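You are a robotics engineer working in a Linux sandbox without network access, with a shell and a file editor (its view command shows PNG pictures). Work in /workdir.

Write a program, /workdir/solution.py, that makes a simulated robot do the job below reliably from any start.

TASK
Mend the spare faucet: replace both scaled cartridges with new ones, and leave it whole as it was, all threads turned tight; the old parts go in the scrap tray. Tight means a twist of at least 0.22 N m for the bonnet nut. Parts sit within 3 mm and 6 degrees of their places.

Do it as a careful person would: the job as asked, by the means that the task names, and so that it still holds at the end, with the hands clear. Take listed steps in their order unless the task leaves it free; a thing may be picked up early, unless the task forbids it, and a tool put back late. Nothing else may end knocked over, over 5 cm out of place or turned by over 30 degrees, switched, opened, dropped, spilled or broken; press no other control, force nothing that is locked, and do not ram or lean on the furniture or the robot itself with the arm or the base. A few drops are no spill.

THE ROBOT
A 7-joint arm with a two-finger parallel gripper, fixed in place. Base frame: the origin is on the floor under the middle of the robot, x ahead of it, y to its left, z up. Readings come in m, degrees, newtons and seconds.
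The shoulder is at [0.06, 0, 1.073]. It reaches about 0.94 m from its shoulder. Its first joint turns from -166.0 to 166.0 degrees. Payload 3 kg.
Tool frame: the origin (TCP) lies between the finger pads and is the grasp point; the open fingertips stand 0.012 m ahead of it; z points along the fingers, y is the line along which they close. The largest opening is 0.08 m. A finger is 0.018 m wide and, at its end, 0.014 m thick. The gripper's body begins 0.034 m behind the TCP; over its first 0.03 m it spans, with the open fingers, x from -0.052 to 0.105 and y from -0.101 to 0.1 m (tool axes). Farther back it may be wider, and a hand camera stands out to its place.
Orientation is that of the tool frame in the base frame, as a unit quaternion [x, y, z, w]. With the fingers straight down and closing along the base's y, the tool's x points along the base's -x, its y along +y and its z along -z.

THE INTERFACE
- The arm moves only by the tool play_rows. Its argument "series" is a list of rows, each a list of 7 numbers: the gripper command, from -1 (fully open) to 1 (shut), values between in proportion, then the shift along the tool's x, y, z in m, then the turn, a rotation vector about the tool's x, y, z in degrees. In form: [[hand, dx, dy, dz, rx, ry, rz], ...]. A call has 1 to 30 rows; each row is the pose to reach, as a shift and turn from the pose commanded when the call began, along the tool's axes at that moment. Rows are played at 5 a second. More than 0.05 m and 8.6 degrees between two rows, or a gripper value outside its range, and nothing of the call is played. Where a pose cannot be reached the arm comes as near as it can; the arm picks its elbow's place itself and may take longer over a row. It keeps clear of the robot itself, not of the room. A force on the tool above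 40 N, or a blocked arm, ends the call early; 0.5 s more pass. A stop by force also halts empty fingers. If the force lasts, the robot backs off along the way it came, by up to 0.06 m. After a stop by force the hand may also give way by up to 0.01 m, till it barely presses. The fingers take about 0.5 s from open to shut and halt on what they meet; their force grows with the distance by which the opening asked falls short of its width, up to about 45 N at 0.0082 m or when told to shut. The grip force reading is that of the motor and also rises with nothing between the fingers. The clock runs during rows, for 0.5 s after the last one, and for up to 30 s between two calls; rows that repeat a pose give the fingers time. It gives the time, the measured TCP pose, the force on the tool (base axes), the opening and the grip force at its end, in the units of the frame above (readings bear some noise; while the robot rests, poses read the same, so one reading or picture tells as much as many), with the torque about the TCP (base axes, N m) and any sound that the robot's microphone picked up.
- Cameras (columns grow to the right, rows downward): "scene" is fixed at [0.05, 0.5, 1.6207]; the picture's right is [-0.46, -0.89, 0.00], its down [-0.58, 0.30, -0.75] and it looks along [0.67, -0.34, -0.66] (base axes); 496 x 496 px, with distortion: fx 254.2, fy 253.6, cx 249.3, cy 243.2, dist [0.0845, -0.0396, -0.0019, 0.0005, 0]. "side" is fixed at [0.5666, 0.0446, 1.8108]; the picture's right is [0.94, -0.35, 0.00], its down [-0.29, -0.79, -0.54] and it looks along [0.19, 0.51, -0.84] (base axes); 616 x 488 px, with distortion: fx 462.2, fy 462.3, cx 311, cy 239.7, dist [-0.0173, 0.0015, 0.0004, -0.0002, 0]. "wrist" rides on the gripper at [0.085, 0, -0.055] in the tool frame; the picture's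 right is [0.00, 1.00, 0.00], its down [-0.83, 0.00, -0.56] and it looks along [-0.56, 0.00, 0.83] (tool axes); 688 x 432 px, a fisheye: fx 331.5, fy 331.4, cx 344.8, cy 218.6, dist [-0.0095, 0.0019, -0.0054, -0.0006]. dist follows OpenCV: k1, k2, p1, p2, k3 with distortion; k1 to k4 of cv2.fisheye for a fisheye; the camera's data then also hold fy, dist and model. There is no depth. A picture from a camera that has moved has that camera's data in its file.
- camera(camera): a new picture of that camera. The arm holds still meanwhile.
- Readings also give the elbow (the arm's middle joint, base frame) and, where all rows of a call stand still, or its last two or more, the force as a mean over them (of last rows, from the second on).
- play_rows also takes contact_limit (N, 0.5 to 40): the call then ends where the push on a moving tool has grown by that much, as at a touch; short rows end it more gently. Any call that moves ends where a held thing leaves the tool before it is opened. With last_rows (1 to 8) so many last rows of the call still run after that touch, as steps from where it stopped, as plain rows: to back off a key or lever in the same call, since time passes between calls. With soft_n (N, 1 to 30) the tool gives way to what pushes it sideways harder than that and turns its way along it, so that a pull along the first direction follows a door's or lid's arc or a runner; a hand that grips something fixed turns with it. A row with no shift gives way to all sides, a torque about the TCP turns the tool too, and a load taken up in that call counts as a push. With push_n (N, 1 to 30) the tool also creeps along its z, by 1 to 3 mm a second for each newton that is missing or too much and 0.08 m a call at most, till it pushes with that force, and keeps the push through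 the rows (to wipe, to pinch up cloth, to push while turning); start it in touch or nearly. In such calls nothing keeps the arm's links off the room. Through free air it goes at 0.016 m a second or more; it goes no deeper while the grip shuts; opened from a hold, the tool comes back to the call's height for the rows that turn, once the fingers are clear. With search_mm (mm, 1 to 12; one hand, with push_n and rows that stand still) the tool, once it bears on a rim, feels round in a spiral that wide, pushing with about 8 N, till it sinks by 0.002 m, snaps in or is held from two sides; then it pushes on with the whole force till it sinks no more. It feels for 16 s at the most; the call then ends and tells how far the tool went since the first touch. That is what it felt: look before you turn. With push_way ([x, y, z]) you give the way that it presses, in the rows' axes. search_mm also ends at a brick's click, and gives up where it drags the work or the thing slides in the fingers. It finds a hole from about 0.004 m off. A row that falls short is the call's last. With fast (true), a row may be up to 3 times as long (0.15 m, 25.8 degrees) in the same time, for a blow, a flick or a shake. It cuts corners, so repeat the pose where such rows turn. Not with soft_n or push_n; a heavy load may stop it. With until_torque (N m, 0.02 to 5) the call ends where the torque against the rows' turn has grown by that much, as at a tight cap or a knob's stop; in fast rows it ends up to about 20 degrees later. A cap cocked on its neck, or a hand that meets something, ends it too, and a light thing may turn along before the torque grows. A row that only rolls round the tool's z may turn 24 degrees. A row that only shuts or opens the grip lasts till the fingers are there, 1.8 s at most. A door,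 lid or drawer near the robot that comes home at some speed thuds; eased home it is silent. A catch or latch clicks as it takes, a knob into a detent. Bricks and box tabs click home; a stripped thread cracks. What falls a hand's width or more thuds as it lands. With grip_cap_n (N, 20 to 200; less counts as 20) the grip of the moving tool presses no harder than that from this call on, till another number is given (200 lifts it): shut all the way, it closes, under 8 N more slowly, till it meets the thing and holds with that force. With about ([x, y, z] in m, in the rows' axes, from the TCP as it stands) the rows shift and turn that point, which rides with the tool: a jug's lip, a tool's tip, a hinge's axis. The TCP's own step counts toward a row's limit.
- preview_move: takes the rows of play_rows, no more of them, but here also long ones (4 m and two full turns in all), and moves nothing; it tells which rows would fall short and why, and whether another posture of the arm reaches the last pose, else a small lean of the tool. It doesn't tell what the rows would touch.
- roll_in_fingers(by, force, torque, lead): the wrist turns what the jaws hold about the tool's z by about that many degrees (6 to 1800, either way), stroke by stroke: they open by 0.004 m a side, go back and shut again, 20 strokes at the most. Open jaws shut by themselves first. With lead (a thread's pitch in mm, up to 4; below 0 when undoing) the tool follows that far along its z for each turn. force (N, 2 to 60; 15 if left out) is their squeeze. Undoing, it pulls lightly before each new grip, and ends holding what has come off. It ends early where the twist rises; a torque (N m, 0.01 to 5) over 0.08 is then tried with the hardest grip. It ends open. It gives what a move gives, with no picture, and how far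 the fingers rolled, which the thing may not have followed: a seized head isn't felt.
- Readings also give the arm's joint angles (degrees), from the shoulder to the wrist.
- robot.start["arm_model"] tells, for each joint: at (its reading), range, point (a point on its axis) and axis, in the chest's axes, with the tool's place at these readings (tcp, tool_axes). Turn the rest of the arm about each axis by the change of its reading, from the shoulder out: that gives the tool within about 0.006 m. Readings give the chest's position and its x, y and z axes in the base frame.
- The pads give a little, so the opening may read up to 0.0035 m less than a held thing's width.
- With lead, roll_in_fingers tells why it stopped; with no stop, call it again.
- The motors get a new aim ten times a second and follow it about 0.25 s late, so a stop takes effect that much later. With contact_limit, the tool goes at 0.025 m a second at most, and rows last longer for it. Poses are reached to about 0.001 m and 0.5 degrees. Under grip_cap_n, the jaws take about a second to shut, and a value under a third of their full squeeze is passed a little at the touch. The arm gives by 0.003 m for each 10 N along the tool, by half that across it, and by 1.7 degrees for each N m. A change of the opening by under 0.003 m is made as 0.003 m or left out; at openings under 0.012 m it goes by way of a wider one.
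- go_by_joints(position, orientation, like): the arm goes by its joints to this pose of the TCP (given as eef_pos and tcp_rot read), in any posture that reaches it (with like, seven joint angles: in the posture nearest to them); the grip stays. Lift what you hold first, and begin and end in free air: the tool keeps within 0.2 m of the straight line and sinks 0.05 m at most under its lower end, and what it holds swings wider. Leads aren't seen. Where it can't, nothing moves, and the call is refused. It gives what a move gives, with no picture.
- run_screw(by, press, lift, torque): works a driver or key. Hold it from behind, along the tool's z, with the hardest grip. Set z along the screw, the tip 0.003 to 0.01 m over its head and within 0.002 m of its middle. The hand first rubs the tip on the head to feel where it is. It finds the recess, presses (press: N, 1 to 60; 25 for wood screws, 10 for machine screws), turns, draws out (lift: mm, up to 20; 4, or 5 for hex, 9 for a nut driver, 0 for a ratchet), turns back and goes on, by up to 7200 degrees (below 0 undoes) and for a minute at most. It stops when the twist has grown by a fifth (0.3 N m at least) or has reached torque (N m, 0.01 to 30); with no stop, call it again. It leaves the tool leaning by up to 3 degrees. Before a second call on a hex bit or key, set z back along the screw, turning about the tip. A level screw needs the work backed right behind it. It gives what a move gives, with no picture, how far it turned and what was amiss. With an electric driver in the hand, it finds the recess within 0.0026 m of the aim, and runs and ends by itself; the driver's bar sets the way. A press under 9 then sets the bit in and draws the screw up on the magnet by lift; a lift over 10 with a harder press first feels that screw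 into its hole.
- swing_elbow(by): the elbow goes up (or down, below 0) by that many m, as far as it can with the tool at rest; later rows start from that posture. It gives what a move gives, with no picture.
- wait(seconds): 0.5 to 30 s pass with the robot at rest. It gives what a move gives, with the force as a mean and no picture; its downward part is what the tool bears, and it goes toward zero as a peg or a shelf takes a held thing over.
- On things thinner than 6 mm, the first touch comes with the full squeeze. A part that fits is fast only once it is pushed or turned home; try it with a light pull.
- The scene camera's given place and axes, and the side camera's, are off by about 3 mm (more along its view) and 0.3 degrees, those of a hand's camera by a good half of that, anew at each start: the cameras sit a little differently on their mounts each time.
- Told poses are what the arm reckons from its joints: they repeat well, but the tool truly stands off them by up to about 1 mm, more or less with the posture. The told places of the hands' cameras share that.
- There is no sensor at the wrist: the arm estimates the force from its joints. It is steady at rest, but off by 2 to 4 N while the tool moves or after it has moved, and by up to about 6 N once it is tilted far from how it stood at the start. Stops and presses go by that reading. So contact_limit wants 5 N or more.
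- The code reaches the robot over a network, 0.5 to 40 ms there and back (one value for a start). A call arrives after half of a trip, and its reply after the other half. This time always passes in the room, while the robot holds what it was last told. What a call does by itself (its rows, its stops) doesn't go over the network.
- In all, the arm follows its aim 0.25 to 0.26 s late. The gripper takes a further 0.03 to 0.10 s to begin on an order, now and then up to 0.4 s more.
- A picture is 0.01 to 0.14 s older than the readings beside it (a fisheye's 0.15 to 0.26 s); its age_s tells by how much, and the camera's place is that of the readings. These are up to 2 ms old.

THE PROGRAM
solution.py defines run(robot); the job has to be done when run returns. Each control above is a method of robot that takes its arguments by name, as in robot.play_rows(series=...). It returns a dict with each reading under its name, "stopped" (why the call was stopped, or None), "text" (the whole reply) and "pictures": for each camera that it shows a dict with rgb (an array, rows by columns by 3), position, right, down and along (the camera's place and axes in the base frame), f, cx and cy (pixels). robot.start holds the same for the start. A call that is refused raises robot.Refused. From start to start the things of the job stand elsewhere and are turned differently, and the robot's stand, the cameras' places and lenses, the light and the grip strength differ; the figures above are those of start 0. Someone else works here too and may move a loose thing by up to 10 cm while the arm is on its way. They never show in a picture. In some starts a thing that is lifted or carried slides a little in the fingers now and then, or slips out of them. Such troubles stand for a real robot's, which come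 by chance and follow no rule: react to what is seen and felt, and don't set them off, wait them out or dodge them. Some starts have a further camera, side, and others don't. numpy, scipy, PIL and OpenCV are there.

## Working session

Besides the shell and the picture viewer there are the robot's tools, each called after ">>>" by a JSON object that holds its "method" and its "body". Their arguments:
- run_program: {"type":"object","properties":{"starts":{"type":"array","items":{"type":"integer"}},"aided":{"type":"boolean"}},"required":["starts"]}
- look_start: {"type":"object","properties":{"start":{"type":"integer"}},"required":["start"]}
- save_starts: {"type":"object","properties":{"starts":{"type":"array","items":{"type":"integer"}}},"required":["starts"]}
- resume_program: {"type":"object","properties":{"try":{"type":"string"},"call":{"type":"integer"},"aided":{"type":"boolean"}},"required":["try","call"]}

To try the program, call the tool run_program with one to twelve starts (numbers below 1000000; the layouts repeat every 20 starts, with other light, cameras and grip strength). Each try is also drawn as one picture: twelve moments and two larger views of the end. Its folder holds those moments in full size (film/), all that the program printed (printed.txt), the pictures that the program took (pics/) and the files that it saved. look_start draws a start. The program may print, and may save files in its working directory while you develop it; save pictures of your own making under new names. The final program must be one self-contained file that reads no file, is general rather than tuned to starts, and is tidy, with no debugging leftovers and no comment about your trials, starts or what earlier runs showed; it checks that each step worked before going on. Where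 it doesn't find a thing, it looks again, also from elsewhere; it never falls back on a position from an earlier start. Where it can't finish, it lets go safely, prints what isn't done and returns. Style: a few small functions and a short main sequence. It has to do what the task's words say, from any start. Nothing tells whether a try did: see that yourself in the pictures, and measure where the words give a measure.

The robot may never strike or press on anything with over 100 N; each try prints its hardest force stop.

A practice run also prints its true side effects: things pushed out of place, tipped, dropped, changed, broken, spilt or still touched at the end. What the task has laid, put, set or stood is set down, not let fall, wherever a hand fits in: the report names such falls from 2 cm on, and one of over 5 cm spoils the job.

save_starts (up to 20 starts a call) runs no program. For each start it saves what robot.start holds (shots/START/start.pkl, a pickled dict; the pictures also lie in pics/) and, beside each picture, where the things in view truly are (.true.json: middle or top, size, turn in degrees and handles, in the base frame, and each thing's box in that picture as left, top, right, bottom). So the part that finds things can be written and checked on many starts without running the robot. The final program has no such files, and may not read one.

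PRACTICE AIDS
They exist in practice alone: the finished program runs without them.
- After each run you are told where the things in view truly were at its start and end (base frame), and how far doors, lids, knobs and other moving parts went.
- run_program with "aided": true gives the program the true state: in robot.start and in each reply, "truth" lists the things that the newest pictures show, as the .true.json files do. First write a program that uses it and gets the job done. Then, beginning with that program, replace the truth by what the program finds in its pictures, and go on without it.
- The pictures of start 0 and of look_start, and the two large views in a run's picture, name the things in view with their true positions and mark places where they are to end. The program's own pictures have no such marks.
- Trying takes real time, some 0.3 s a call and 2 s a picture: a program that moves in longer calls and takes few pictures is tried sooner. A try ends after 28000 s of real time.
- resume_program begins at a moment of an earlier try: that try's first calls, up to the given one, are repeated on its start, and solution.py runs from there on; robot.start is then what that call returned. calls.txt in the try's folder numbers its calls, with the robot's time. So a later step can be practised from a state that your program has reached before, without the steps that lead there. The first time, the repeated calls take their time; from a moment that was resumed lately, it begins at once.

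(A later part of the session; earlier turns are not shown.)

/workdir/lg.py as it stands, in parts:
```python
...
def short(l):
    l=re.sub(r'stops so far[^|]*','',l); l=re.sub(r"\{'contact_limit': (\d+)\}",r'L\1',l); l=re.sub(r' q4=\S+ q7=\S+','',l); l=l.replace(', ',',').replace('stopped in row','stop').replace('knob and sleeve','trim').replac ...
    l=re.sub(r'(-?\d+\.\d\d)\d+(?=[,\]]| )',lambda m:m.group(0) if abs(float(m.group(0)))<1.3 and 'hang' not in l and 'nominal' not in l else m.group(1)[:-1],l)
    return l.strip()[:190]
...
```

View /workdir/v/a.png

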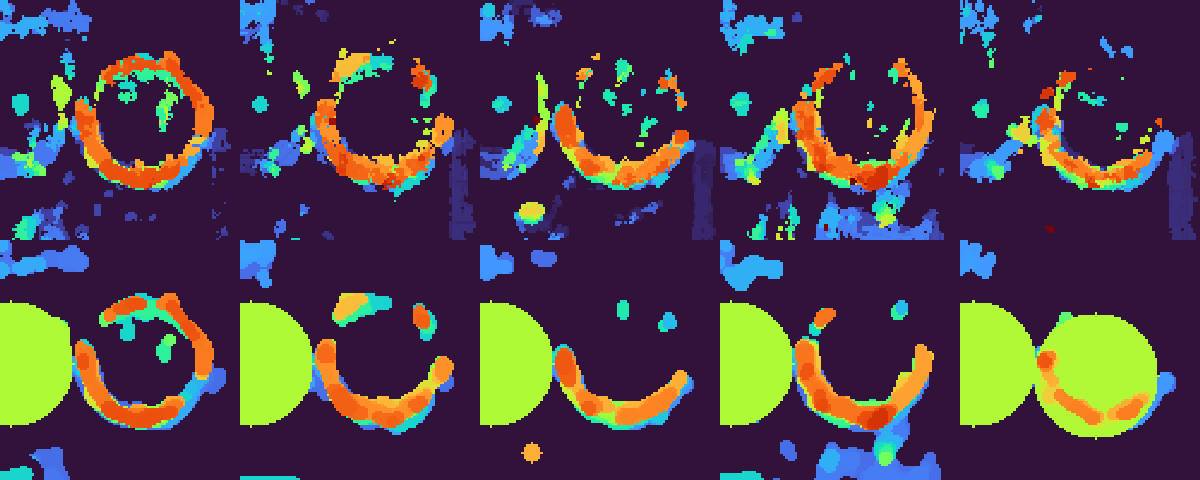

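```bash
cd /workdir && grep -E '^36[5-9] ' runs/070_start574/log.txt | sed 's/stops so far[^|]*//' | cut -c1-330; diff <(grep -A6 'def press' src_058/c_arm.py) <(grep -A6 'def press' src/c_arm.py); grep -l 'push n=2 .*passed its limit' runs/*/log.txt; cat t62.py | cut -c1-200 | head -40; grep -n route mock.py | cut -c1-160
```

```text
365 [683.0] push n=3 {'contact_limit': 6} p=[0.6141, 0.3935, 0.9866] yaw=72.0 lean=0.1 F=[-0.6, -1.1, 0.5] Mz=0.11 w=0.0 gf=33.5 q4=92.5 q7=-28.7 stopped in row 2: TOUCH
366 [687.2] push n=25 {'contact_limit': 25} p=[0.614, 0.3934, 0.9865] yaw=72.0 lean=-0.3 F=[0.5, -1.4, 2.1] Mz=0.19 w=0.0 gf=33.2 q4=93.1 q7=-28.6 stopped in row 18: TOUCH
367 [687.9] push n=1  p=[0.614, 0.3934, 0.9865] yaw=72.0 lean=-0.3 F=[0.0, -1.2, 2.4] Mz=0.17 w=0.0 gf=32.5 q4=93.2 q7=-28.6 
368 [688.7] push n=2  p=[0.6138, 0.3934, 0.9868] yaw=72.0 lean=-0.2 F=[-0.2, -0.7, -0.6] Mz=0.15 w=0.0 gf=0.1 q4=93.1 q7=-28.6 stopped in row 1: the force on the tool passed its limit at 40 N (the readings are from after the stop); the commanded pose is now the measured one
369 [689.4] recover n=1  p=[0.6137, 0.3933, 0.9866] yaw=72.0 lean=-0.2 F=[-0.9, -1.7, -1.6] Mz=0.17 w=0.0129 gf=0.1 q4=93.1 q7=-28.6 
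runs/038_start416/log.txt
runs/039_start430/log.txt
runs/042_start15/log.txt
runs/064_start561/log.txt
runs/070_start574/log.txt
import mock
from mock import *
# print every carried route of the dry run that is not plain
import glob
def job(d):
    cv2.setNumThreads(1)
    b=bench(d+'/keep.pkl'); fr=b.free(b.parts); xe=np.percentile(PLACES[cv2.morphologyEx(fr.astype(np.uint8),cv2.MORPH_OPEN,disc(0.01))>0][:,0],0.2)
    out=[]; R=Bench.route
    def route(self,start,end,opening,load):
        p=R(self,start,end,opening,load)
        if len(load):
            P=np.array([start,*p]); m=(P[:,0].min()-xe)*1000; L=np.linalg.norm(np.diff(P[:,:3],axis=0),axis=1).sum()
            if m<25: out.append(f'{SPY.tag[:12]} {m:.0f} yaw {start[3]:.0f}>{end[3]:.0f} h{(P[:,2].max()-b.floor)*1000:.0f}')
        return p
    Bench.route=route
    r=mock.job(d+'/keep.pkl'); Bench.route=R
    sp=[f'{s[1][:3]}{1000*(float(s[2].split()[0])-xe):.0f}' for l in LOG for s in [re.search(r'spot (\w+).*?\[(.*?)\]',l)] if s and s[1]!='scaled']
    return d[5:],r[1],' '.join(sp),' | '.join(out),[l for l in LOG if 'FAIL' in l]
if __name__=='__main__':
    with Pool(2) as P:
        for r in P.imap(job,sorted(sum([glob.glob('runs/'+a) for a in sys.argv[1:]],[]))): print(*r,flush=True)
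```

```bash
cd /workdir && for d in 038_start416 039_start430 042_start15; do grep -B2 -A2 'push n=2 .*passed its limit' runs/$d/log.txt | sed 's/stops so far[^|]*//; s/q4=.*q7=[-0-9.]*//; s/the force on the tool//' | cut -c1-175; done; cat mock.py | cut -c1-210
```

```text
   #328 [655] gap [-0.5335, -0.2101, 17.9]
329 [659.8] push n=22 {'contact_limit': 22} p=[0.582, 0.3821, 0.9668] yaw=58.9 lean=-26.0 F=[-3.6, -1.3, 21.7] Mz=-0.02 w=0.0079 gf=36.2  
330 [660.7] push n=2 {'contact_limit': 22} p=[0.5818, 0.3817, 0.9635] yaw=58.9 lean=-26.2 F=[-1.8, -1.0, 4.1] Mz=0.12 w=0.0079 gf=36.3  stopped in row 1:  passed its limit at 
331 [661.6] push n=1  p=[0.5818, 0.3818, 0.9634] yaw=58.9 lean=-26.2 F=[0.2, 1.2, 3.9] Mz=0.1 w=0.0209 gf=0.1  
332 [663.0] push n=4  p=[0.5819, 0.3821, 1.0025] yaw=58.9 lean=-26.2 F=[-0.9, -0.2, 3.3] Mz=0.08 w=0.0209 gf=0.0  
391 [775.8] push n=3 {'contact_limit': 6} p=[0.5889, 0.3887, 0.9863] yaw=44.3 lean=0.0 F=[-2.0, 0.7, -1.2] Mz=0.03 w=0.0 gf=21.3  stopped in row 2: TOUCH
392 [779.9] push n=25 {'contact_limit': 30} p=[0.5893, 0.3886, 0.9863] yaw=44.3 lean=-0.0 F=[-2.9, -0.6, 3.8] Mz=-0.09 w=0.0 gf=21.6  stopped in row 18: TOUCH
393 [780.7] push n=2  p=[0.589, 0.3887, 0.9865] yaw=44.3 lean=0.1 F=[-2.2, 0.9, 1.3] Mz=-0.11 w=0.0 gf=0.1  stopped in row 2:  passed its limit at 40 N (the readings are from 
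   #393 [781] TROUBLE push the hand was held up on its way
394 [781.6] recover n=1  p=[0.589, 0.3887, 0.9863] yaw=44.3 lean=0.1 F=[-1.4, 0.6, -1.0] Mz=-0.13 w=0.013 gf=0.1  
184 [331.3] push n=3 {'contact_limit': 6} p=[0.5922, 0.4185, 0.9866] yaw=50.1 lean=-0.0 F=[-0.7, -0.8, 3.1] Mz=0.07 w=0.0 gf=29.6  stopped in row 2: TOUCH
185 [335.6] push n=25 {'contact_limit': 25} p=[0.5923, 0.4189, 0.9866] yaw=50.1 lean=0.0 F=[-0.8, -0.6, 3.7] Mz=0.03 w=0.0 gf=29.4  stopped in row 19: TOUCH
186 [336.4] push n=2  p=[0.5921, 0.4189, 0.9867] yaw=50.1 lean=0.1 F=[0.0, 0.0, 2.1] Mz=0.08 w=0.0 gf=0.1  stopped in row 2:  passed its limit at 40 N (the readings are from a
   #186 [336] TROUBLE push the hand was held up on its way
187 [337.3] recover n=1  p=[0.592, 0.4189, 0.9865] yaw=50.1 lean=0.1 F=[-0.1, -0.3, 1.0] Mz=0.08 w=0.013 gf=0.1  
# offline dry run of the plan on saved benches, with a kinematic robot
import kit
from kit import *
from multiprocessing import Pool
class MArm(Arm):
    def __init__(s,pose): s.opening=s.width=0.08; s.set(pose); s.reply=dict(stopped='touch',wrist_force=[0,0,0],moment=[0,0,.7]); s.want=0.008
    def set(s,p): s.pose=np.array(p,float); s.at=s.pose[:3]; s.yaw,s.lean=s.pose[3:]; s.axes=hand_axes(s.yaw,s.lean)
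    def go(s,*path,**k): s.set(within_reach(path[-1])); return False
    def grip(s,o): s.opening=o; s.width=o or s.want
    def look(s): return None
    def press(s,*a): pass
    def roll(s,*a,**k): pass
class MFit(Fitter):
    def locate(s,p,v): return True
    def check_hold(s): pass
    def grasp(s,part,yaw=None): s.arm.want=min(part.shape.width*MM,part.shape.length); Fitter.grasp(s,part,yaw)
    def work_loose(s,c): s.grasp(c,s.bench.stroke_for(c.foot)[0])
    def lower(s,spot,force,b=0): s.arm.set(s.hold.over(spot)); return 0
    def unscrew(s,nut): y,a=s.bench.stroke_for(nut.foot); say('stroke',y,a); s.grasp(nut,y); s.arm.set(s.arm.pose+[0,0,0,a,0])
    def screw_on(s,valve): y,a=s.bench.stroke_for(valve.foot); say('stroke',y,a); s.offer(valve,y+a,6,1); s.release(s.seat_on(valve))
    def recover(s,*a): raise RuntimeError(LOG[-1])
kit.feel_top=lambda arm,top,f=0: top[2]
def job(s):
    cv2.setNumThreads(1); LOG.clear(); b=bench(s if '/' in s else f'v/bench{s}.pkl'); b.shows_tray=lambda *a:True; t=time.time()
    f=MFit(MArm(np.r_[b.valves[0].foot[:2],1.02,170,0]),b)
    try:
        for v in b.valves[::-1]: mend(f,v)
    except (Trouble,RuntimeError) as e: LOG.append(f'FAIL {e}')
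    open(f'v/mock{s.split("/")[-2] if "/" in s else s}.txt','w').write('\n'.join(LOG))
    return s,'%.0fs'%(time.time()-t),' | '.join(re.sub(r'\s+',' ',l).replace(' cartridge','').replace('grip ','') for l in LOG if re.search(r'grip new|FAIL|hazard|spot new|\] [01]$',l))
if __name__=='__main__':
    with Pool(2) as P:
        for r in P.imap(job,sys.argv[1:] or [str(i) for i in range(20)]): print(*r,flush=True)
```

```bash
cd /workdir && ls && wc -l src/*.py && cat src/f_bench.py
```

```text
__pycache__
col.py
drops.py
e1.py
e10.py
e11.py
e12.py
e13.py
e14.py
e15.py
e16.py
e17.py
e18.py
e19.py
e2.py
e20.py
e21.py
e22.py
e23.py
e24.py
e25.py
e26.py
e27.py
e28.py
e29.py
e3.py
e30.py
e31.py
e32.py
e33.py
e34.py
e35.py
e36.py
e37.py
e38.py
e39.py
e4.py
e40.py
e41.py
e42.py
e43.py
e44.py
e45.py
e46.py
e47.py
e48.py
e49.py
e5.py
e50.py
e51.py
e52.py
e53.py
e6.py
e7.py
e8.py
e9.py
ed.py
final.py
geo.py
kb.py
kit.py
lg.py
lib0.py
md.sh
mg.sh
mk.sh
mock.py
moved.py
ms.sh
mt.sh
mx.sh
off.py
pics
prof.py
prof2.py
pv.py
runs
shots
slides.py
solution.py
src
src_026
src_034
src_036
src_037
src_038
src_039
src_041
src_048
src_053
src_057
src_058
src_062
src_064
src_070
start0
states.py
t1.py
t10.py
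t11.py
t12.py
t13.py
t14.py
t15.py
t16.py
t17.py
t18.py
t19.py
t2.py
t20.py
t21.py
t22.py
t23.py
t24.py
t25.py
t26.py
t27.py
t28.py
t29.py
t3.py
t30.py
t31.py
t32.py
t33.py
t34.py
t35.py
t36.py
t37.py
t38.py
t39.py
t4.py
t40.py
t41.py
t42.py
t43.py
t44.py
t45.py
t46.py
t47.py
t48.py
t49.py
t5.py
t50.py
t51.py
t52.py
t53.py
t54.py
t55.py
t56.py
t57.py
t58.py
t59.py
t6.py
t60.py
t61.py
t62.py
t63.py
t64.py
t65.py
t66.py
t7.py
t70.py
t71.py
t72.py
t73.py
t74.py
t75.py
t76.py
t77.py
t78.py
t8.py
t80.py
t81.py
t82.py
t83.py
t84.py
t85.py
t86.py
t9.py
t90.py
t91.py
t92.py
t93.py
t94.py
t95.py
tile.py
truth.py
unused.py
v
zoom.py
  149 src/a_head.py
  244 src/b_vision.py
  150 src/c_arm.py
   40 src/d_stereo.py
   42 src/dbg.py
  117 src/e_chart.py
  508 src/f_bench.py
   88 src/g_survey.py
  411 src/h_fitter.py
   37 src/i_main.py
   35 src/x_drag.py
   33 src/x_drop.py
   19 src/x_exp.py
    8 src/x_stick.py
    2 src/x_survey.py
   11 src/x_trim.py
 1894 total


# ------------------------------------------------------ room for the hand

NO_ROOM, SCANT, TIGHT, FAIR, GOOD, AMPLE = range(6)
MARGINS = (0.002, 0.002, 0.006, 0.011, 0.018)
ROOM_WORTH = np.array([-99, -4, 0, 1.8, 2.6, 2.8])
BLUR = 0.007            # by which the chart makes things wider
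HOVER = 0.028
LEANS = range(-30, 70, 5)
GAPE = 0.013            # how much wider than a part the fingers open
CAMERA = np.array([0.085, 0.0, -0.055])


def box(x, y, z):
    """Points on the faces of a box, given in mm."""
    points = grid(*[np.linspace(low, high, int(np.ceil((high - low) / step)) + 1)
                    for (low, high), step in zip((x, y, z), (9, 9, 20))])
    return MM * points[((points == points.min(0)) | (points == points.max(0))).any(1)]


def ball(radius, count):
    """Points on the lower half of a ball."""
    down, turn = np.arange(0.5, count) / count, 2.4 * np.arange(count)
    out = np.sqrt(1 - down ** 2)
    return radius * np.c_[out * np.cos(turn), out * np.sin(turn), -down]


FINGER = np.vstack([box((-10, 10), (0, 14), (-8, 12)), box((-10, 10), (0, 26), (-34, -16))])
HAND = np.vstack([box((-22, 22), (-102, 102), (-54, -34)), box((-32, 32), (-102, 102), (-90, -62)),
                  box((-54, -20), (-25, 25), (-100, -40)), box((68, 108), (-18, 18), (-88, -46)),
                  box((32, 68), (-12, 12), (-88, -64)),
                  *[ball(0.055, 60) * [1, 1, -1] - z * UP for z in (0.14, 0.18, 0.22, 0.27)]])
# Balls that fill the forearm: how far back from the wrist, how far out to its left, and their radius.
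FOREARM_BALLS = ((0, 0, 0.065), (0.06, 0, 0.065), (0.12, 0, 0.065), (0.18, 0, 0.065),
                 (0, 0.075, 0.065), (0.07, 0.08, 0.05), (0.13, 0.06, 0.055))


def lowest_grip(lean):
    """The height at which leaning fingers just keep off the counter."""
    return 0.0035 + FINGERTIP * np.cos(np.radians(lean)) + 0.01 * np.abs(np.sin(np.radians(lean)))


def hand_points(poses, opening, load=np.zeros((0, 3))):
    """Points on the fingers, their load, the hand, the wrist and the forearm, for many poses."""
    finger = FINGER + [0, opening / 2, 0]
    axes = hand_axes(poses[:, 3], poses[:, 4])
    hand = poses[:, None, :3] + np.vstack([HAND, load, finger, finger * [1, -1, 1]]) @ np.swapaxes(axes, 1, 2)
    joint, back = wrist(poses)
    left = unit(np.cross(axes[..., 2], back))
    arm = [(joint + far * back + out * left)[:, None] + ball(radius, 50) for far, out, radius in FOREARM_BALLS]
    return np.concatenate([hand, *arm], 1)


@dataclass(eq=False)
class Part:
    """A part at rest: standing (tilt 0), lying (90), upside down (180) or leaning between these."""
    shape: Shape
    foot: np.ndarray        # the place that it rests on
    heading: float = 0.0
    tilt: float = 0.0
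    yaw: float = None       # of the hand that last held it there
    turned: float = 0.0     # since the start
    missed: tuple = ()      # poses of the hand at which taking it went wrong
    pieces: tuple = ()      # into which it has come apart
    astray: bool = False    # it is not where the hand left it

    @property
    def pose(self):
        return np.r_[self.foot, self.heading, self.tilt]

    @property
    def middle(self):
        return self.foot + self.shape.rise(self.tilt) * UP

    @property
    def bar(self):
        half = pointing(self.heading, self.tilt) * self.shape.length / 2
        return self.middle - half, self.middle + half, self.shape.radius, 2 * self.middle[2] - self.foot[2]

    @property
    def usual_yaw(self):
        return bearing(self.foot) if self.yaw is None else self.yaw

    def misses_at(self, place):
        return [hand[3] for hand in self.missed if np.linalg.norm(hand[:2] - place[:2]) < 0.035]

    def split(self):
        """Make a knob and sleeve two parts."""
        knob = replace(self, shape=KNOBS[TRIMS.index(self.shape)], foot=self.foot + SLEEVE.length * UP)
        self.pieces = replace(self, shape=SLEEVE), knob
        return self.pieces

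    def askew(self, yaw):
        """The angle between a lying part and the pads of a hand at this yaw."""
        return (self.tilt % 180 > 0) * ((self.heading - yaw + 90) % 180 - 90)

    def opening(self, yaw):
        """How wide a hand at this yaw opens for it."""
        turn = np.radians(abs(self.askew(yaw)))
        lying = np.sin(turn) * self.shape.length + np.cos(turn) * 2 * self.shape.radius
        return min(GAPE + (lying if self.tilt % 180 else self.shape.width * MM), 0.08)

    def grips(self, leans):
        """The poses in which the hand could take it, in sets of one opening, and how far off centre they are."""
        shape = self.shape
        if self.tilt % 180 == 0:
            poses = grid(*(self.foot + shape.grip * MM * UP)[:, None], self.usual_yaw + span(300, 5), leans)
            yield poses, np.zeros(len(poses))
            return
        for turn in (0, 20) if self.tilt != 90 else (0, 20, 90) if shape.slender else (0, 20, 45, 70, 90):
            yaws = self.heading + np.unique(span(540, 180)[:, None] + [turn, -turn])
            alongs, aheads = ([23, -14, -26], [0]) if shape.slender and turn < 90 else ([0], span(5, 5))
            along, ahead, aside, up, yaw, lean = grid(alongs, aheads, span(4, 4), [0, 7], yaws, leans[::2]).T[..., None]
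            forward = pointing(yaw[:, 0], 90)
            shifts = along * pointing(self.heading, 90) + ahead * forward + aside * np.cross(UP, forward)
            shifts = MM * shifts + np.maximum(shape.radius + up * MM, lowest_grip(lean)) * UP
            yield np.c_[self.foot + shifts, yaw, lean], (np.abs(ahead) / 5 + np.abs(aside) + up)[:, 0] * MM


class Hold:
    """How a part sits in the fingers: its middle in the tool's axes, and the hand's lean at which it is upright."""

    def __init__(self, part, hand, width=0.0):
        self.part, self.shape, self.opening, self.width = part, part.shape, part.opening(hand[3]), width
        self.slid, self.doubtful = 0.0, False
        self.middle = (part.middle - hand[:3]) @ hand_axes(*hand[3:]) * [1, 0, 1]
        self.swivel = part.askew(hand[3]) * (abs(part.askew(hand[3])) > 30)     # less than that, the pads square it
        ahead = part.tilt % 180 and np.cos(np.radians(part.heading - hand[3] - self.swivel)) > 0
        self.lean = hand[4] + (-part.tilt if ahead else part.tilt)

    def points(self):
        """Points on the part's two ends, in the tool's axes."""
        end, half = ball(self.shape.radius, 30) * [1, 1, 0], self.shape.length / 2 * UP
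        swivel = Rotation.from_euler("z", self.swivel, degrees=True)
        return self.middle + swivel.apply(np.vstack([end - half, end + half]) @ hand_axes(0, self.lean))

    def over(self, spots):
        """The hand's poses that have the part resting on spots, each a place with the hand's yaw and lean."""
        reach = self.shape.rise(spots[..., 4:] - self.lean) * UP - hand_axes(spots[..., 3], spots[..., 4]) @ self.middle
        return spots + upright(reach)

    def setting(self):
        """The most upright tilt in which the part can be left, the hand's lean for it, and how far it then tips."""
        shape, tilts = self.shape, np.array([0, 90, -90, 180])
        exact = (self.lean + tilts + 180) % 360 - 180
        grip = shape.length / 2 - (hand_axes(0, self.lean) @ self.middle)[2]
        high = (tilts == 0) & (grip > 0.04)
        leans = np.clip(exact, np.where(high, -46, -31), np.where(high, 66, 45))
        topples = np.abs(tilts % 180 - np.degrees(np.arctan2(2 * shape.radius, shape.length)))
        leeway = np.clip(topples - 15, 6, 16 if shape in KNOBS else 36)     # a knob stands on its narrow hub
        risk = (np.abs(leans - exact) - leeway).clip(0) + 90 * (tilts % 180 == 0) * bool(self.swivel)
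        risk += (lowest_grip(leans) - self.over(np.c_[np.zeros((4, 4)), leans])[:, 2]).clip(0) / MM
        best = np.argmin(np.abs(tilts) + 1000 * risk)
        return tilts[best], leans[best], (leans - exact)[best]

    def correct(self, view, hand):
        """Take note if the picture shows that the part has slid down or swung in the fingers."""
        def middles(slips):
            return hand_axes(hand[3], hand[4] - slips[:, 2]) @ self.middle + slips[:, :2] @ hand_axes(hand[3]).T[1:]

        def score(slips):
            tilts = hand[4] - self.lean - slips[:, 2:]
            feet = hand[:3] + middles(slips) - self.shape.rise(tilts) * UP
            return edge_match(self.shape, [view], np.c_[feet, np.full(len(feet), hand[3]), tilts])
        if self.shape in TRIMS or self.swivel or abs(unit(self.middle - CAMERA) @ hand_axes(0, self.lean)[2]) > 0.83:
            return      # it is no rigid whole, or it shows end-on, behind the pads
        slips = grid([0.0], np.arange(-0.003, 0.024 if self.shape.slender else 0.016, 0.001), span(21, 3))
        likely = slips[(score(slips) - np.abs(slips) @ [0, 8, 0.008]).argmax()]
        slip, match = climb(score, likely, [0.0005, 0.0005, 1], 2)
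        say('hang', self.shape.name, slip * [1000, 1000, 1], match)
        slip *= np.array([0, slip[1] > 0.0022, abs(slip[2]) > 5]) * (match > 0.3)
        if slip.any(): say('SLID')  # DBG
        self.middle = middles(slip[None])[0] @ hand_axes(*hand[3:])
        self.lean, self.slid = self.lean + slip[2], self.slid + slip[1]
        self.doubtful |= slip[2] != 0 or self.slid > 0.0045 or self.shape.slender and match < 0.17


class Bench:
    """What stands on the counter, and where."""

    def __init__(self, feet, stations, views):
        """Chart the counter from the knobs' feet and the pictures taken at some stations."""
        self.floor, self.stations = feet[0, 2] - KNOB.seat * MM, stations
        self.pictures = [view.picture for view in views]
        self.parts = [Part(shape, np.r_[foot[:2], self.floor + shape.seat * MM])
                      for foot, trim in zip(feet, TRIMS) for shape in (BOSS, OLD, NUT, trim)]
        self.valves = [part for part in self.parts if part.shape is BOSS]
        away = depth_inside(relief(self.bars(self.parts)) == 0)
        self.around = (away < 0.3) & (np.linalg.norm(PLACES - SHOULDER[:2], axis=2) < 0.96)
        self.bare = bare_chart(views, self.floor, (away > 0.005) & (away < 0.05))
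        found = self.standing_spares(views)
        for _ in self.valves:
            pose, match = self.best_of(found)
            say('spare', pose, match)
            if match < 0.15:
                raise Trouble("a new cartridge is not to be seen")
            self.parts.append(Part(NEW, pose[:3]))
        points = surface_points(views[:HIGH])
        tall = points[(points[:, 2] > self.floor + 0.09) & (np.abs(away[cells(points)] - 0.18) < 0.15)]
        self.panel = Panel(tall, views[:HIGH], self.valves[0].foot, self.floor)
        self.clutter, self.bowls = np.inf, []
        self.chart(views, points)

    def chart(self, views, points):
        """Chart the tray, and the heights of all that is no part of the job."""
        self.tray = tray_chart(views[:HIGH], self.floor)
        away = depth_inside(relief(self.bars(self.parts)) == 0)
        clutter = self.floor + clutter_chart(points[self.panel.distance(points) > 0.02], self.floor) * (away > 0.012)
        clutter = np.where(away < 0.035, np.minimum(self.clutter, clutter), clutter)    # stereo smears a part's edges
        glass = search(partial(edge_match, GLASS_FOOT, views[:HIGH]), self.places(NEW, self.around & self.bare, 0))
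        self.bowls += [Part(GLASS_BOWL, pose[:3]).bar for pose, match in glass if match > 0.5]
        self.clutter = np.maximum(clutter, relief(self.bowls))

    def places(self, shape, area, rise):
        """Upright poses, 5 mm apart, on the cells of an area where the faucet and the parts leave room for a shape."""
        taken = (relief([part.bar for part in self.parts]) > 0) | (relief(self.bars([])) > self.floor + rise + 0.004)
        room = depth_inside(~taken) > shape.kernel.radius - 0.004
        places = PLACES[::2, ::2][(area & room)[::2, ::2]]
        return upright(np.c_[places, np.full(len(places), self.floor + rise)])

    def best_of(self, found):
        """The best of some finds, leaving out those where another part already is."""
        def vacant(pose):
            return all(np.linalg.norm((part.foot - pose[:3]) / [14, 14, 38]) > MM or self.fitted(part)
                       for part in self.parts)
        return max([item for item in found if vacant(item[0])], key=lambda item: item[1], default=(None, 0))

    def standing_spares(self, views):
        """Where new cartridges may stand, on the counter or in their holder, as (pose, match)."""
        options = (NEW, self.places(NEW, self.around, 0)), (IN_HOLDER, self.places(NEW, self.around, HOLDER_FLOOR))
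        return [found for look, poses in options
                for found in search(partial(edge_match, look, views), poses, tint_match(look, views, poses))]

    def strays(self, shape, views, earlier):
        """Where a shape shows, at rest in any way, that the earlier pictures do not have there; as (pose, match)."""
        def score(poses, soft=False):
            gain = edge_match(shape, views, poses, soft) - edge_match(shape, earlier, poses, soft).clip(0)
            return gain * (poses[:, 2] > self.floor - 0.003)
        places = [self.places(shape, self.around & ~self.bare, rise) for rise in (0.012, BOARD_TOP, DECK_TOP)]
< truncated lines 449-471 >
...ouring(shape, views, pose[None])[0]) for pose, match in found]
        say('found', shape.name, *[np.r_[pose, match] for pose, match in sorted(found, key=lambda item: -item[1])[:4]])
        return self.best_of([(pose, match - 0.08 * len(part.misses_at(pose))) for pose, match in found
                             if match > shape.match and not lacks_cap(shape, views, pose)])[0]

    def shows_tray(self, view, spot):
        """Whether a picture shows the tray's floor around a spot."""
        around = self.tray & (np.linalg.norm(PLACES - spot[:2], axis=2) < 0.025)
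        say('tray', has_tint(level_view(view, spot[2])[around][:, 1:], PALE_ORANGE).mean())
        return has_tint(level_view(view, spot[2])[around][:, 1:], PALE_ORANGE).mean() > 0.5

    def look_of(self, part):
        raised = abs(part.foot[2] - self.floor - HOLDER_FLOOR) < 0.001
        return part.shape.toppled if part.tilt else IN_HOLDER if part.shape is NEW and raised else part.shape

    def stack(self, place):
        """The parts at one place, from the bottom up."""
        return [part for part in self.parts if np.linalg.norm((part.foot - place)[:2]) < 0.006]

    def fitted(self, part):
        return not part.tilt and any(other in self.valves for other in self.stack(part.foot))

    def spares(self):
        """The new cartridges that are not fitted yet."""
        return [part for part in self.parts if part.shape is NEW and not self.fitted(part)]

    @property
    def back(self):
        """The level direction away from the spout's end."""
        return np.cross(unit(self.valves[1].foot - self.valves[0].foot), UP)

    def bars(self, parts):
        """The faucet's board, deck and spout, and the given parts."""
        def slab(length, width, top):
            rows = middle + np.outer(np.linspace(0.008 - width, width - 0.008, 8), back)
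            half = (length - 0.008) * np.cross(UP, back)
            return [(row - half, row + half, 0.008, self.floor + top) for row in rows]
        middle, back = np.mean([valve.foot for valve in self.valves], 0), self.back
        spout = (middle, middle, 0.02, self.floor + 0.075), (middle, middle - 0.105 * back, 0.013, self.floor + 0.118)
        return [*slab(0.125, 0.055, BOARD_TOP), *slab(0.102, 0.028, DECK_TOP), *spout, *[part.bar for part in parts]]

    def heights(self, parts, blur=0.0):
        return np.maximum(cv2.erode(self.clutter, disc(blur)), relief(self.bars(parts)))

    def apart_from(self, place):
        return [part for part in self.parts if part not in self.stack(place)]

    def room(self, poses, opening, parts):
        """The hand's room at each pose among the given parts; scant if it is there only without the chart's blur."""
        heights = self.heights(parts)
        charts = [self.heights(parts, BLUR), *[cv2.dilate(heights, disc(margin)) + 0.003 for margin in MARGINS[1:]]]
        room = np.zeros(len(poses), int)
        tried = np.flatnonzero(reachable(poses))
        for some in np.array_split(tried, len(tried) // 200 + 1):
            points = hand_points(poses[some], opening)
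            i, j = cells(points)
            aside = self.panel.distance(points).min(1)
            room[some] = sum((points[..., 2] > chart[i, j]).all(1) & (aside > margin + 0.003)
                             for chart, margin in zip(charts, MARGINS))
        return room

    def porch(self, poses, opening):
        """The poses, shifted out from under the instruction board."""
        return np.c_[poses[:, :3] + self.panel.sidestep(hand_points(poses, opening)), poses[:, 3:]]

    def access(self, poses, opening, parts):
        """The least room at each pose and on the way out from it."""
        room = self.room(poses, opening, parts)
        some = np.flatnonzero(room)
        raised = poses[some] + 0.04 * RISE
        for way_out in (raised, self.porch(raised, opening)):
            room[some] = np.minimum(room[some], self.room(way_out, opening, parts))
        return room

    def hidden(self, tops, poses, parts):
        """Whether something keeps the wrist camera from seeing the top of a part, from just above each pose."""
        hands = poses[..., :3] * (1 - UP) + (tops + HOVER) * UP
        sight = np.linspace(hands + hand_axes(poses[..., 3], poses[..., 4]) @ CAMERA, tops - 0.005 * UP, 25)
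        return (sight[..., 2] < self.heights(parts, BLUR)[cells(sight)]).any(0)

    def grip_for(self, part, leans=LEANS, among=None):
        """The pose in which the hand takes a part best, and the room that it has."""
        sets, offsets = zip(*part.grips(leans[1:] if part.tilt else leans))
        others = self.apart_from(part.foot)
        room = np.concatenate([self.access(some, part.opening(some[0, 3]), among or others) for some in sets])
        roomy = room >= min(room.max(), SCANT)
        poses, offsets, room = np.vstack(sets)[roomy], np.concatenate(offsets)[roomy], room[roomy]
        change, lean = np.abs(poses[:, 3:] - [part.usual_yaw, 0]).T
        merit = ROOM_WORTH[room] - change / 200 - 5 * self.hidden(2 * part.middle - part.foot, poses, others)
        merit -= 2 * sum(np.abs(poses[:, 3] - yaw) < 30 for yaw in part.misses_at(part.foot))
        if part.tilt and room.any():
            tilt, later, tip = np.abs([Hold(part, pose).setting() for pose in poses]).T
            merit -= tilt / 15 + tip / 30 + (lean + later) / np.where(tilt < part.tilt, 100, 35)
            merit -= np.abs(part.askew(poses[:, 3])) / 60 + 120 * offsets
        else:
            merit -= lean / 40 + (3 if part.shape is NUT else 0.6) * (lean > 0)
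            merit -= (0.5 if part.astray else 1.1) * (change > 0) * (part.yaw is not None)
        return poses[merit.argmax()], room[merit.argmax()]

    def in_the_way(self, part):
        """The loose part, if any, that stands on another, or that should be set aside to give the hand room there."""
        on_top = [other for other in self.stack(part.foot) if other.foot[2] > part.foot[2] + 0.03]
        if on_top:
            return on_top
        others, room = self.apart_from(part.foot), self.grip_for(part)[1]
        if room >= TIGHT:
            return []
        loose = [other for other in others if not (self.fitted(other) or other.astray or other.shape is OLD)]
        gains = [min(self.grip_for(part, among=[*{*others} - {other}])[1], self.grip_for(other)[1]) for other in loose]
        return [loose[np.argmax(gains)]] if max(gains, default=0) > room else []

    def spares_to_take(self, valve):
        """The spare to fit at a bare valve, preceded by the other if that has to be set aside first."""
        spares = sorted(self.spares(), key=lambda part: np.linalg.norm(part.foot - valve.foot))
        if len(spares) == 1:
            return spares
        fixed = [part for part in self.parts if part not in spares]
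        later = [*self.valves, Part(TRIM, valve.foot)]
        plans = []
        for first, second in (spares, spares[::-1]):
            now = min(self.grip_for(first)[1], GOOD)
            plans += [(min(now, self.grip_for(second, among=later)[1]), [first]),
                      (min(now, self.grip_for(second, among=fixed)[1]) - 0.9, [first, second])]
        return max(plans, key=lambda plan: plan[0])[1]

    def stroke_for(self, valve):
        """The lowest yaw and the angle of the widest stroke in which the hand keeps clear at a valve's nut."""
        at = np.r_[valve[:2], self.floor + (NUT.seat + NUT.grip) * MM]
        yaws = bearing(at) + np.arange(-90, 186, 3)
        room = self.room(grid(*at[:, None], yaws, [0]), NUT.width * MM + GAPE, self.apart_from(valve))
        for angle in range(84, 20, -3):
            least = np.lib.stride_tricks.sliding_window_view(room, angle // 3 + 1).min(1)
            if least.max() >= (FAIR if angle > 40 else TIGHT):
                return yaws[least.argmax()], angle
        raise Trouble("the hand has no room to turn the nut")

    def free(self, parts):
        """The bare counter around the faucet; farther off, a wall or the floor can look the same."""
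        things = cv2.erode(self.clutter, disc(0.005)) > self.floor + 0.012
        near = depth_inside(relief(self.bars([])) == 0) < 0.19
        return self.bare & near & ~things & ~self.tray & (relief(self.bars(parts)) == 0)

    def drag_for(self, part):
        """The poses between which the shut fingers, set on a part, draw it to a more open place; and their room."""
        others, radius = self.apart_from(part.foot), part.shape.radius
        shifts = grid(span(0.06, 0.005), span(0.06, 0.005), [0], [0], [0])
        spare = depth_inside(self.free(others))[cells(part.shape.spine(part.pose + shifts))].min(0) - radius
        shift = shifts[(np.minimum(spare, 0.02) - 0.2 * np.abs(np.linalg.norm(shifts, axis=1) - 0.04)).argmax()]
        rim, yaw, lean = grid([0, 0.6 * radius * (part.tilt % 180 == 0)], bearing(part.foot) + span(190, 10), LEANS).T
        to_wrist = rim[:, None] * pointing(yaw, 90) + 0.009 * pointing(yaw, lean - 90)
        at = 2 * part.middle - part.foot + np.sign(lean)[:, None] * to_wrist + FINGERTIP * pointing(yaw, lean)
        starts = np.c_[at, yaw, lean]
        room = np.min([self.access(starts + share * shift, 0, others) for share in (0, 0.5, 1)], 0)
        best = (ROOM_WORTH[room] - np.abs(lean) / 60 - 50 * rim).argmax()
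        return starts[best], starts[best] + shift, room[best]

    def needed(self, places, shape):
        """Whether a part at each place would be in the way of the arm when it takes a spare or a stray part."""
        needed = np.zeros(len(places), bool)
        for spare in {*self.spares(), *[part for part in self.parts if part.astray]}:
            bulky = [part for part in self.apart_from(spare.foot) if part.shape in (BOSS, *TRIMS)]
            pose, _ = self.grip_for(spare, among=bulky)
            points = hand_points(pose[None], spare.opening(pose[3]))[0]
            low = points[points[:, 2] < self.floor + max(shape.length + 0.02, 0.07)]
            needed |= cKDTree(low[:, :2]).query(places)[0] < shape.radius + 0.02
        return needed

    def ease(self, hold, spots):
        """What spots, by place and yaw, are worth for setting a part down and for taking it up in a better hold."""
        def worth(poses):
            return ROOM_WORTH[self.access(poses.reshape(-1, 5), hold.opening, self.parts)].reshape(poses.shape[:2])
        tilt, lean, _ = hold.setting()
        poses = hold.over(spots)
        down = worth(poses) - 5 * self.hidden(spots[..., :3] + 2 * hold.shape.rise(tilt) * UP, poses, self.parts)
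        if not tilt and abs(lean) < 5:
            return down
        again = spots * [1, 1, 1, 1, 0] + [0, 0, 0, hold.swivel + 180 * (tilt < 0), 0]
        if tilt % 180:
            stem = hold.shape.slender * 0.023 * pointing(again[..., 3], 90)
            again += upright(stem + max(hold.shape.radius, lowest_grip(45)) * UP)
            ways = [(-180, -25), (180, -25), (0, 45), (-360, 45), (0, 0), (-180, 0)]
        else:
            again += hold.shape.grip * MM * RISE
            ways = [(0, -25 if tilt else 0)]
        up = np.max([worth(again + [0, 0, 0, *way]) - 9 * (tilt and not way[1]) for way in ways], 0)
        return np.clip(up if tilt % 180 else up.max(1, keepdims=True), down - 14, down)

    def spot_for(self, hold, free, near, yaw):
        """A free place for a held part near another, with the yaw and lean of the hand that sets it there."""
        shape, (tilt, lean, tip) = hold.shape, hold.setting()
        size = shape.radius + abs(shape.drift(tilt, tip)) + 0.007 * (tilt % 180 > 0)
        spare = depth_inside(free) - size
        places = PLACES[::3, ::3][spare[::3, ::3] > 0.003]
        worth = 110 * np.minimum(spare[cells(places)], 0.02) - 14 * np.linalg.norm(places - near[:2], axis=1)
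        worth -= 2 * self.needed(places, shape)
        if abs(tilt) == hold.part.tilt > 0:     # where it lay, no better hold was to be had
            worth -= 8 * (np.linalg.norm(places - hold.part.foot[:2], axis=1) < 0.05)
        turns, best, most = span(270, 15), None, -40
        for first in range(0, len(places), 300):
            picks = np.argsort(-worth)[first:first + 300]
            spots = grid(np.zeros(len(picks)), [0], [near[2]], yaw + turns, [lean]).reshape(len(picks), -1, 5)
            spots[..., :2] = places[picks, None]
            rests = spots * [1, 1, 1, 1, 0] + [0, 0, 0, hold.swivel, tilt]
            ease = np.where(spare[cells(shape.spine(rests))].min(0) > 0.003, self.ease(hold, spots), -99)
            merit = worth[picks, None] + 0.7 * ease - np.abs(turns) / 150
            if merit.max() > most:
                best, most = spots.reshape(-1, 5)[merit.argmax()], merit.max()
                chosen = ease.ravel()[merit.argmax()]  # DBG
            if ease.max() >= ROOM_WORTH[TIGHT]:
                break
        if best is None:
            raise Trouble(f"there is no free place for the {shape.name}")
        say('spot', shape.name, best, 'room', int(np.searchsorted(ROOM_WORTH, chosen + 0.01)) - 1, 'tilt', tilt)
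        return best

    def route(self, start, end, opening, load):
        """A short and low path on which the hand and its load keep clear, and how much it falls short of that."""
        heights = cv2.dilate(self.heights(self.parts), disc(0.008))

        def effort(path):
            return np.linalg.norm(np.diff([start, *path], axis=0)[:, :3], axis=1).sum() / 2 + 0.005 * len(path)

        def hazard(path):
            steps = np.vstack([np.linspace(a, b, 2 + int(np.linalg.norm((b - a) / [0.01, 0.01, 0.01, 5, 5])))
                               for a, b in zip([start, *path], path)])
            points = hand_points(steps, opening, load)
            over, aside = (points[..., 2] - heights[cells(points)]).min(1), self.panel.distance(points).min(1)
            return (0.014 - over).clip(0).sum() + 3 * (0.012 - aside).clip(0).sum() + 0.03 * (~supple(steps)).sum()

        out, back = self.porch(np.array([start, end]), opening)
        inward = np.r_[0.1 * square_to(SHOULDER - (start + end)[:3] / 2, UP), 0, 0]
        turns = [[], [np.r_[out[:3], end[3:]]], [np.r_[back[:3], start[3:]]]]
        turns += [[np.r_[(p + inward)[:3], start[3:]], np.r_[(p + inward)[:3], end[3:]]] for p in (out, back)]
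        paths = [[end]]
        for rise in np.arange(0, 0.25, 0.015):
            height = min(start[2], end[2]) + rise
            for vias in turns:
                corners = [(out, start[2]), *[(p, 0) for p in vias], (back, end[2])]
                level = [np.r_[p[:2], max(height, low), p[3:]] for p, low in corners]
                paths.append([out, *map(within_reach, level), back, end])
        best = np.inf, None
        for path in sorted(paths, key=effort):
            if effort(path) < best[0]:
                best = min(best, (effort(path) + 4 * hazard(path), path), key=lambda item: item[0])
        if hazard(best[1]) > 0.01: say('hazard', hazard(best[1]))  # DBG
        return best[1], hazard(best[1])
```

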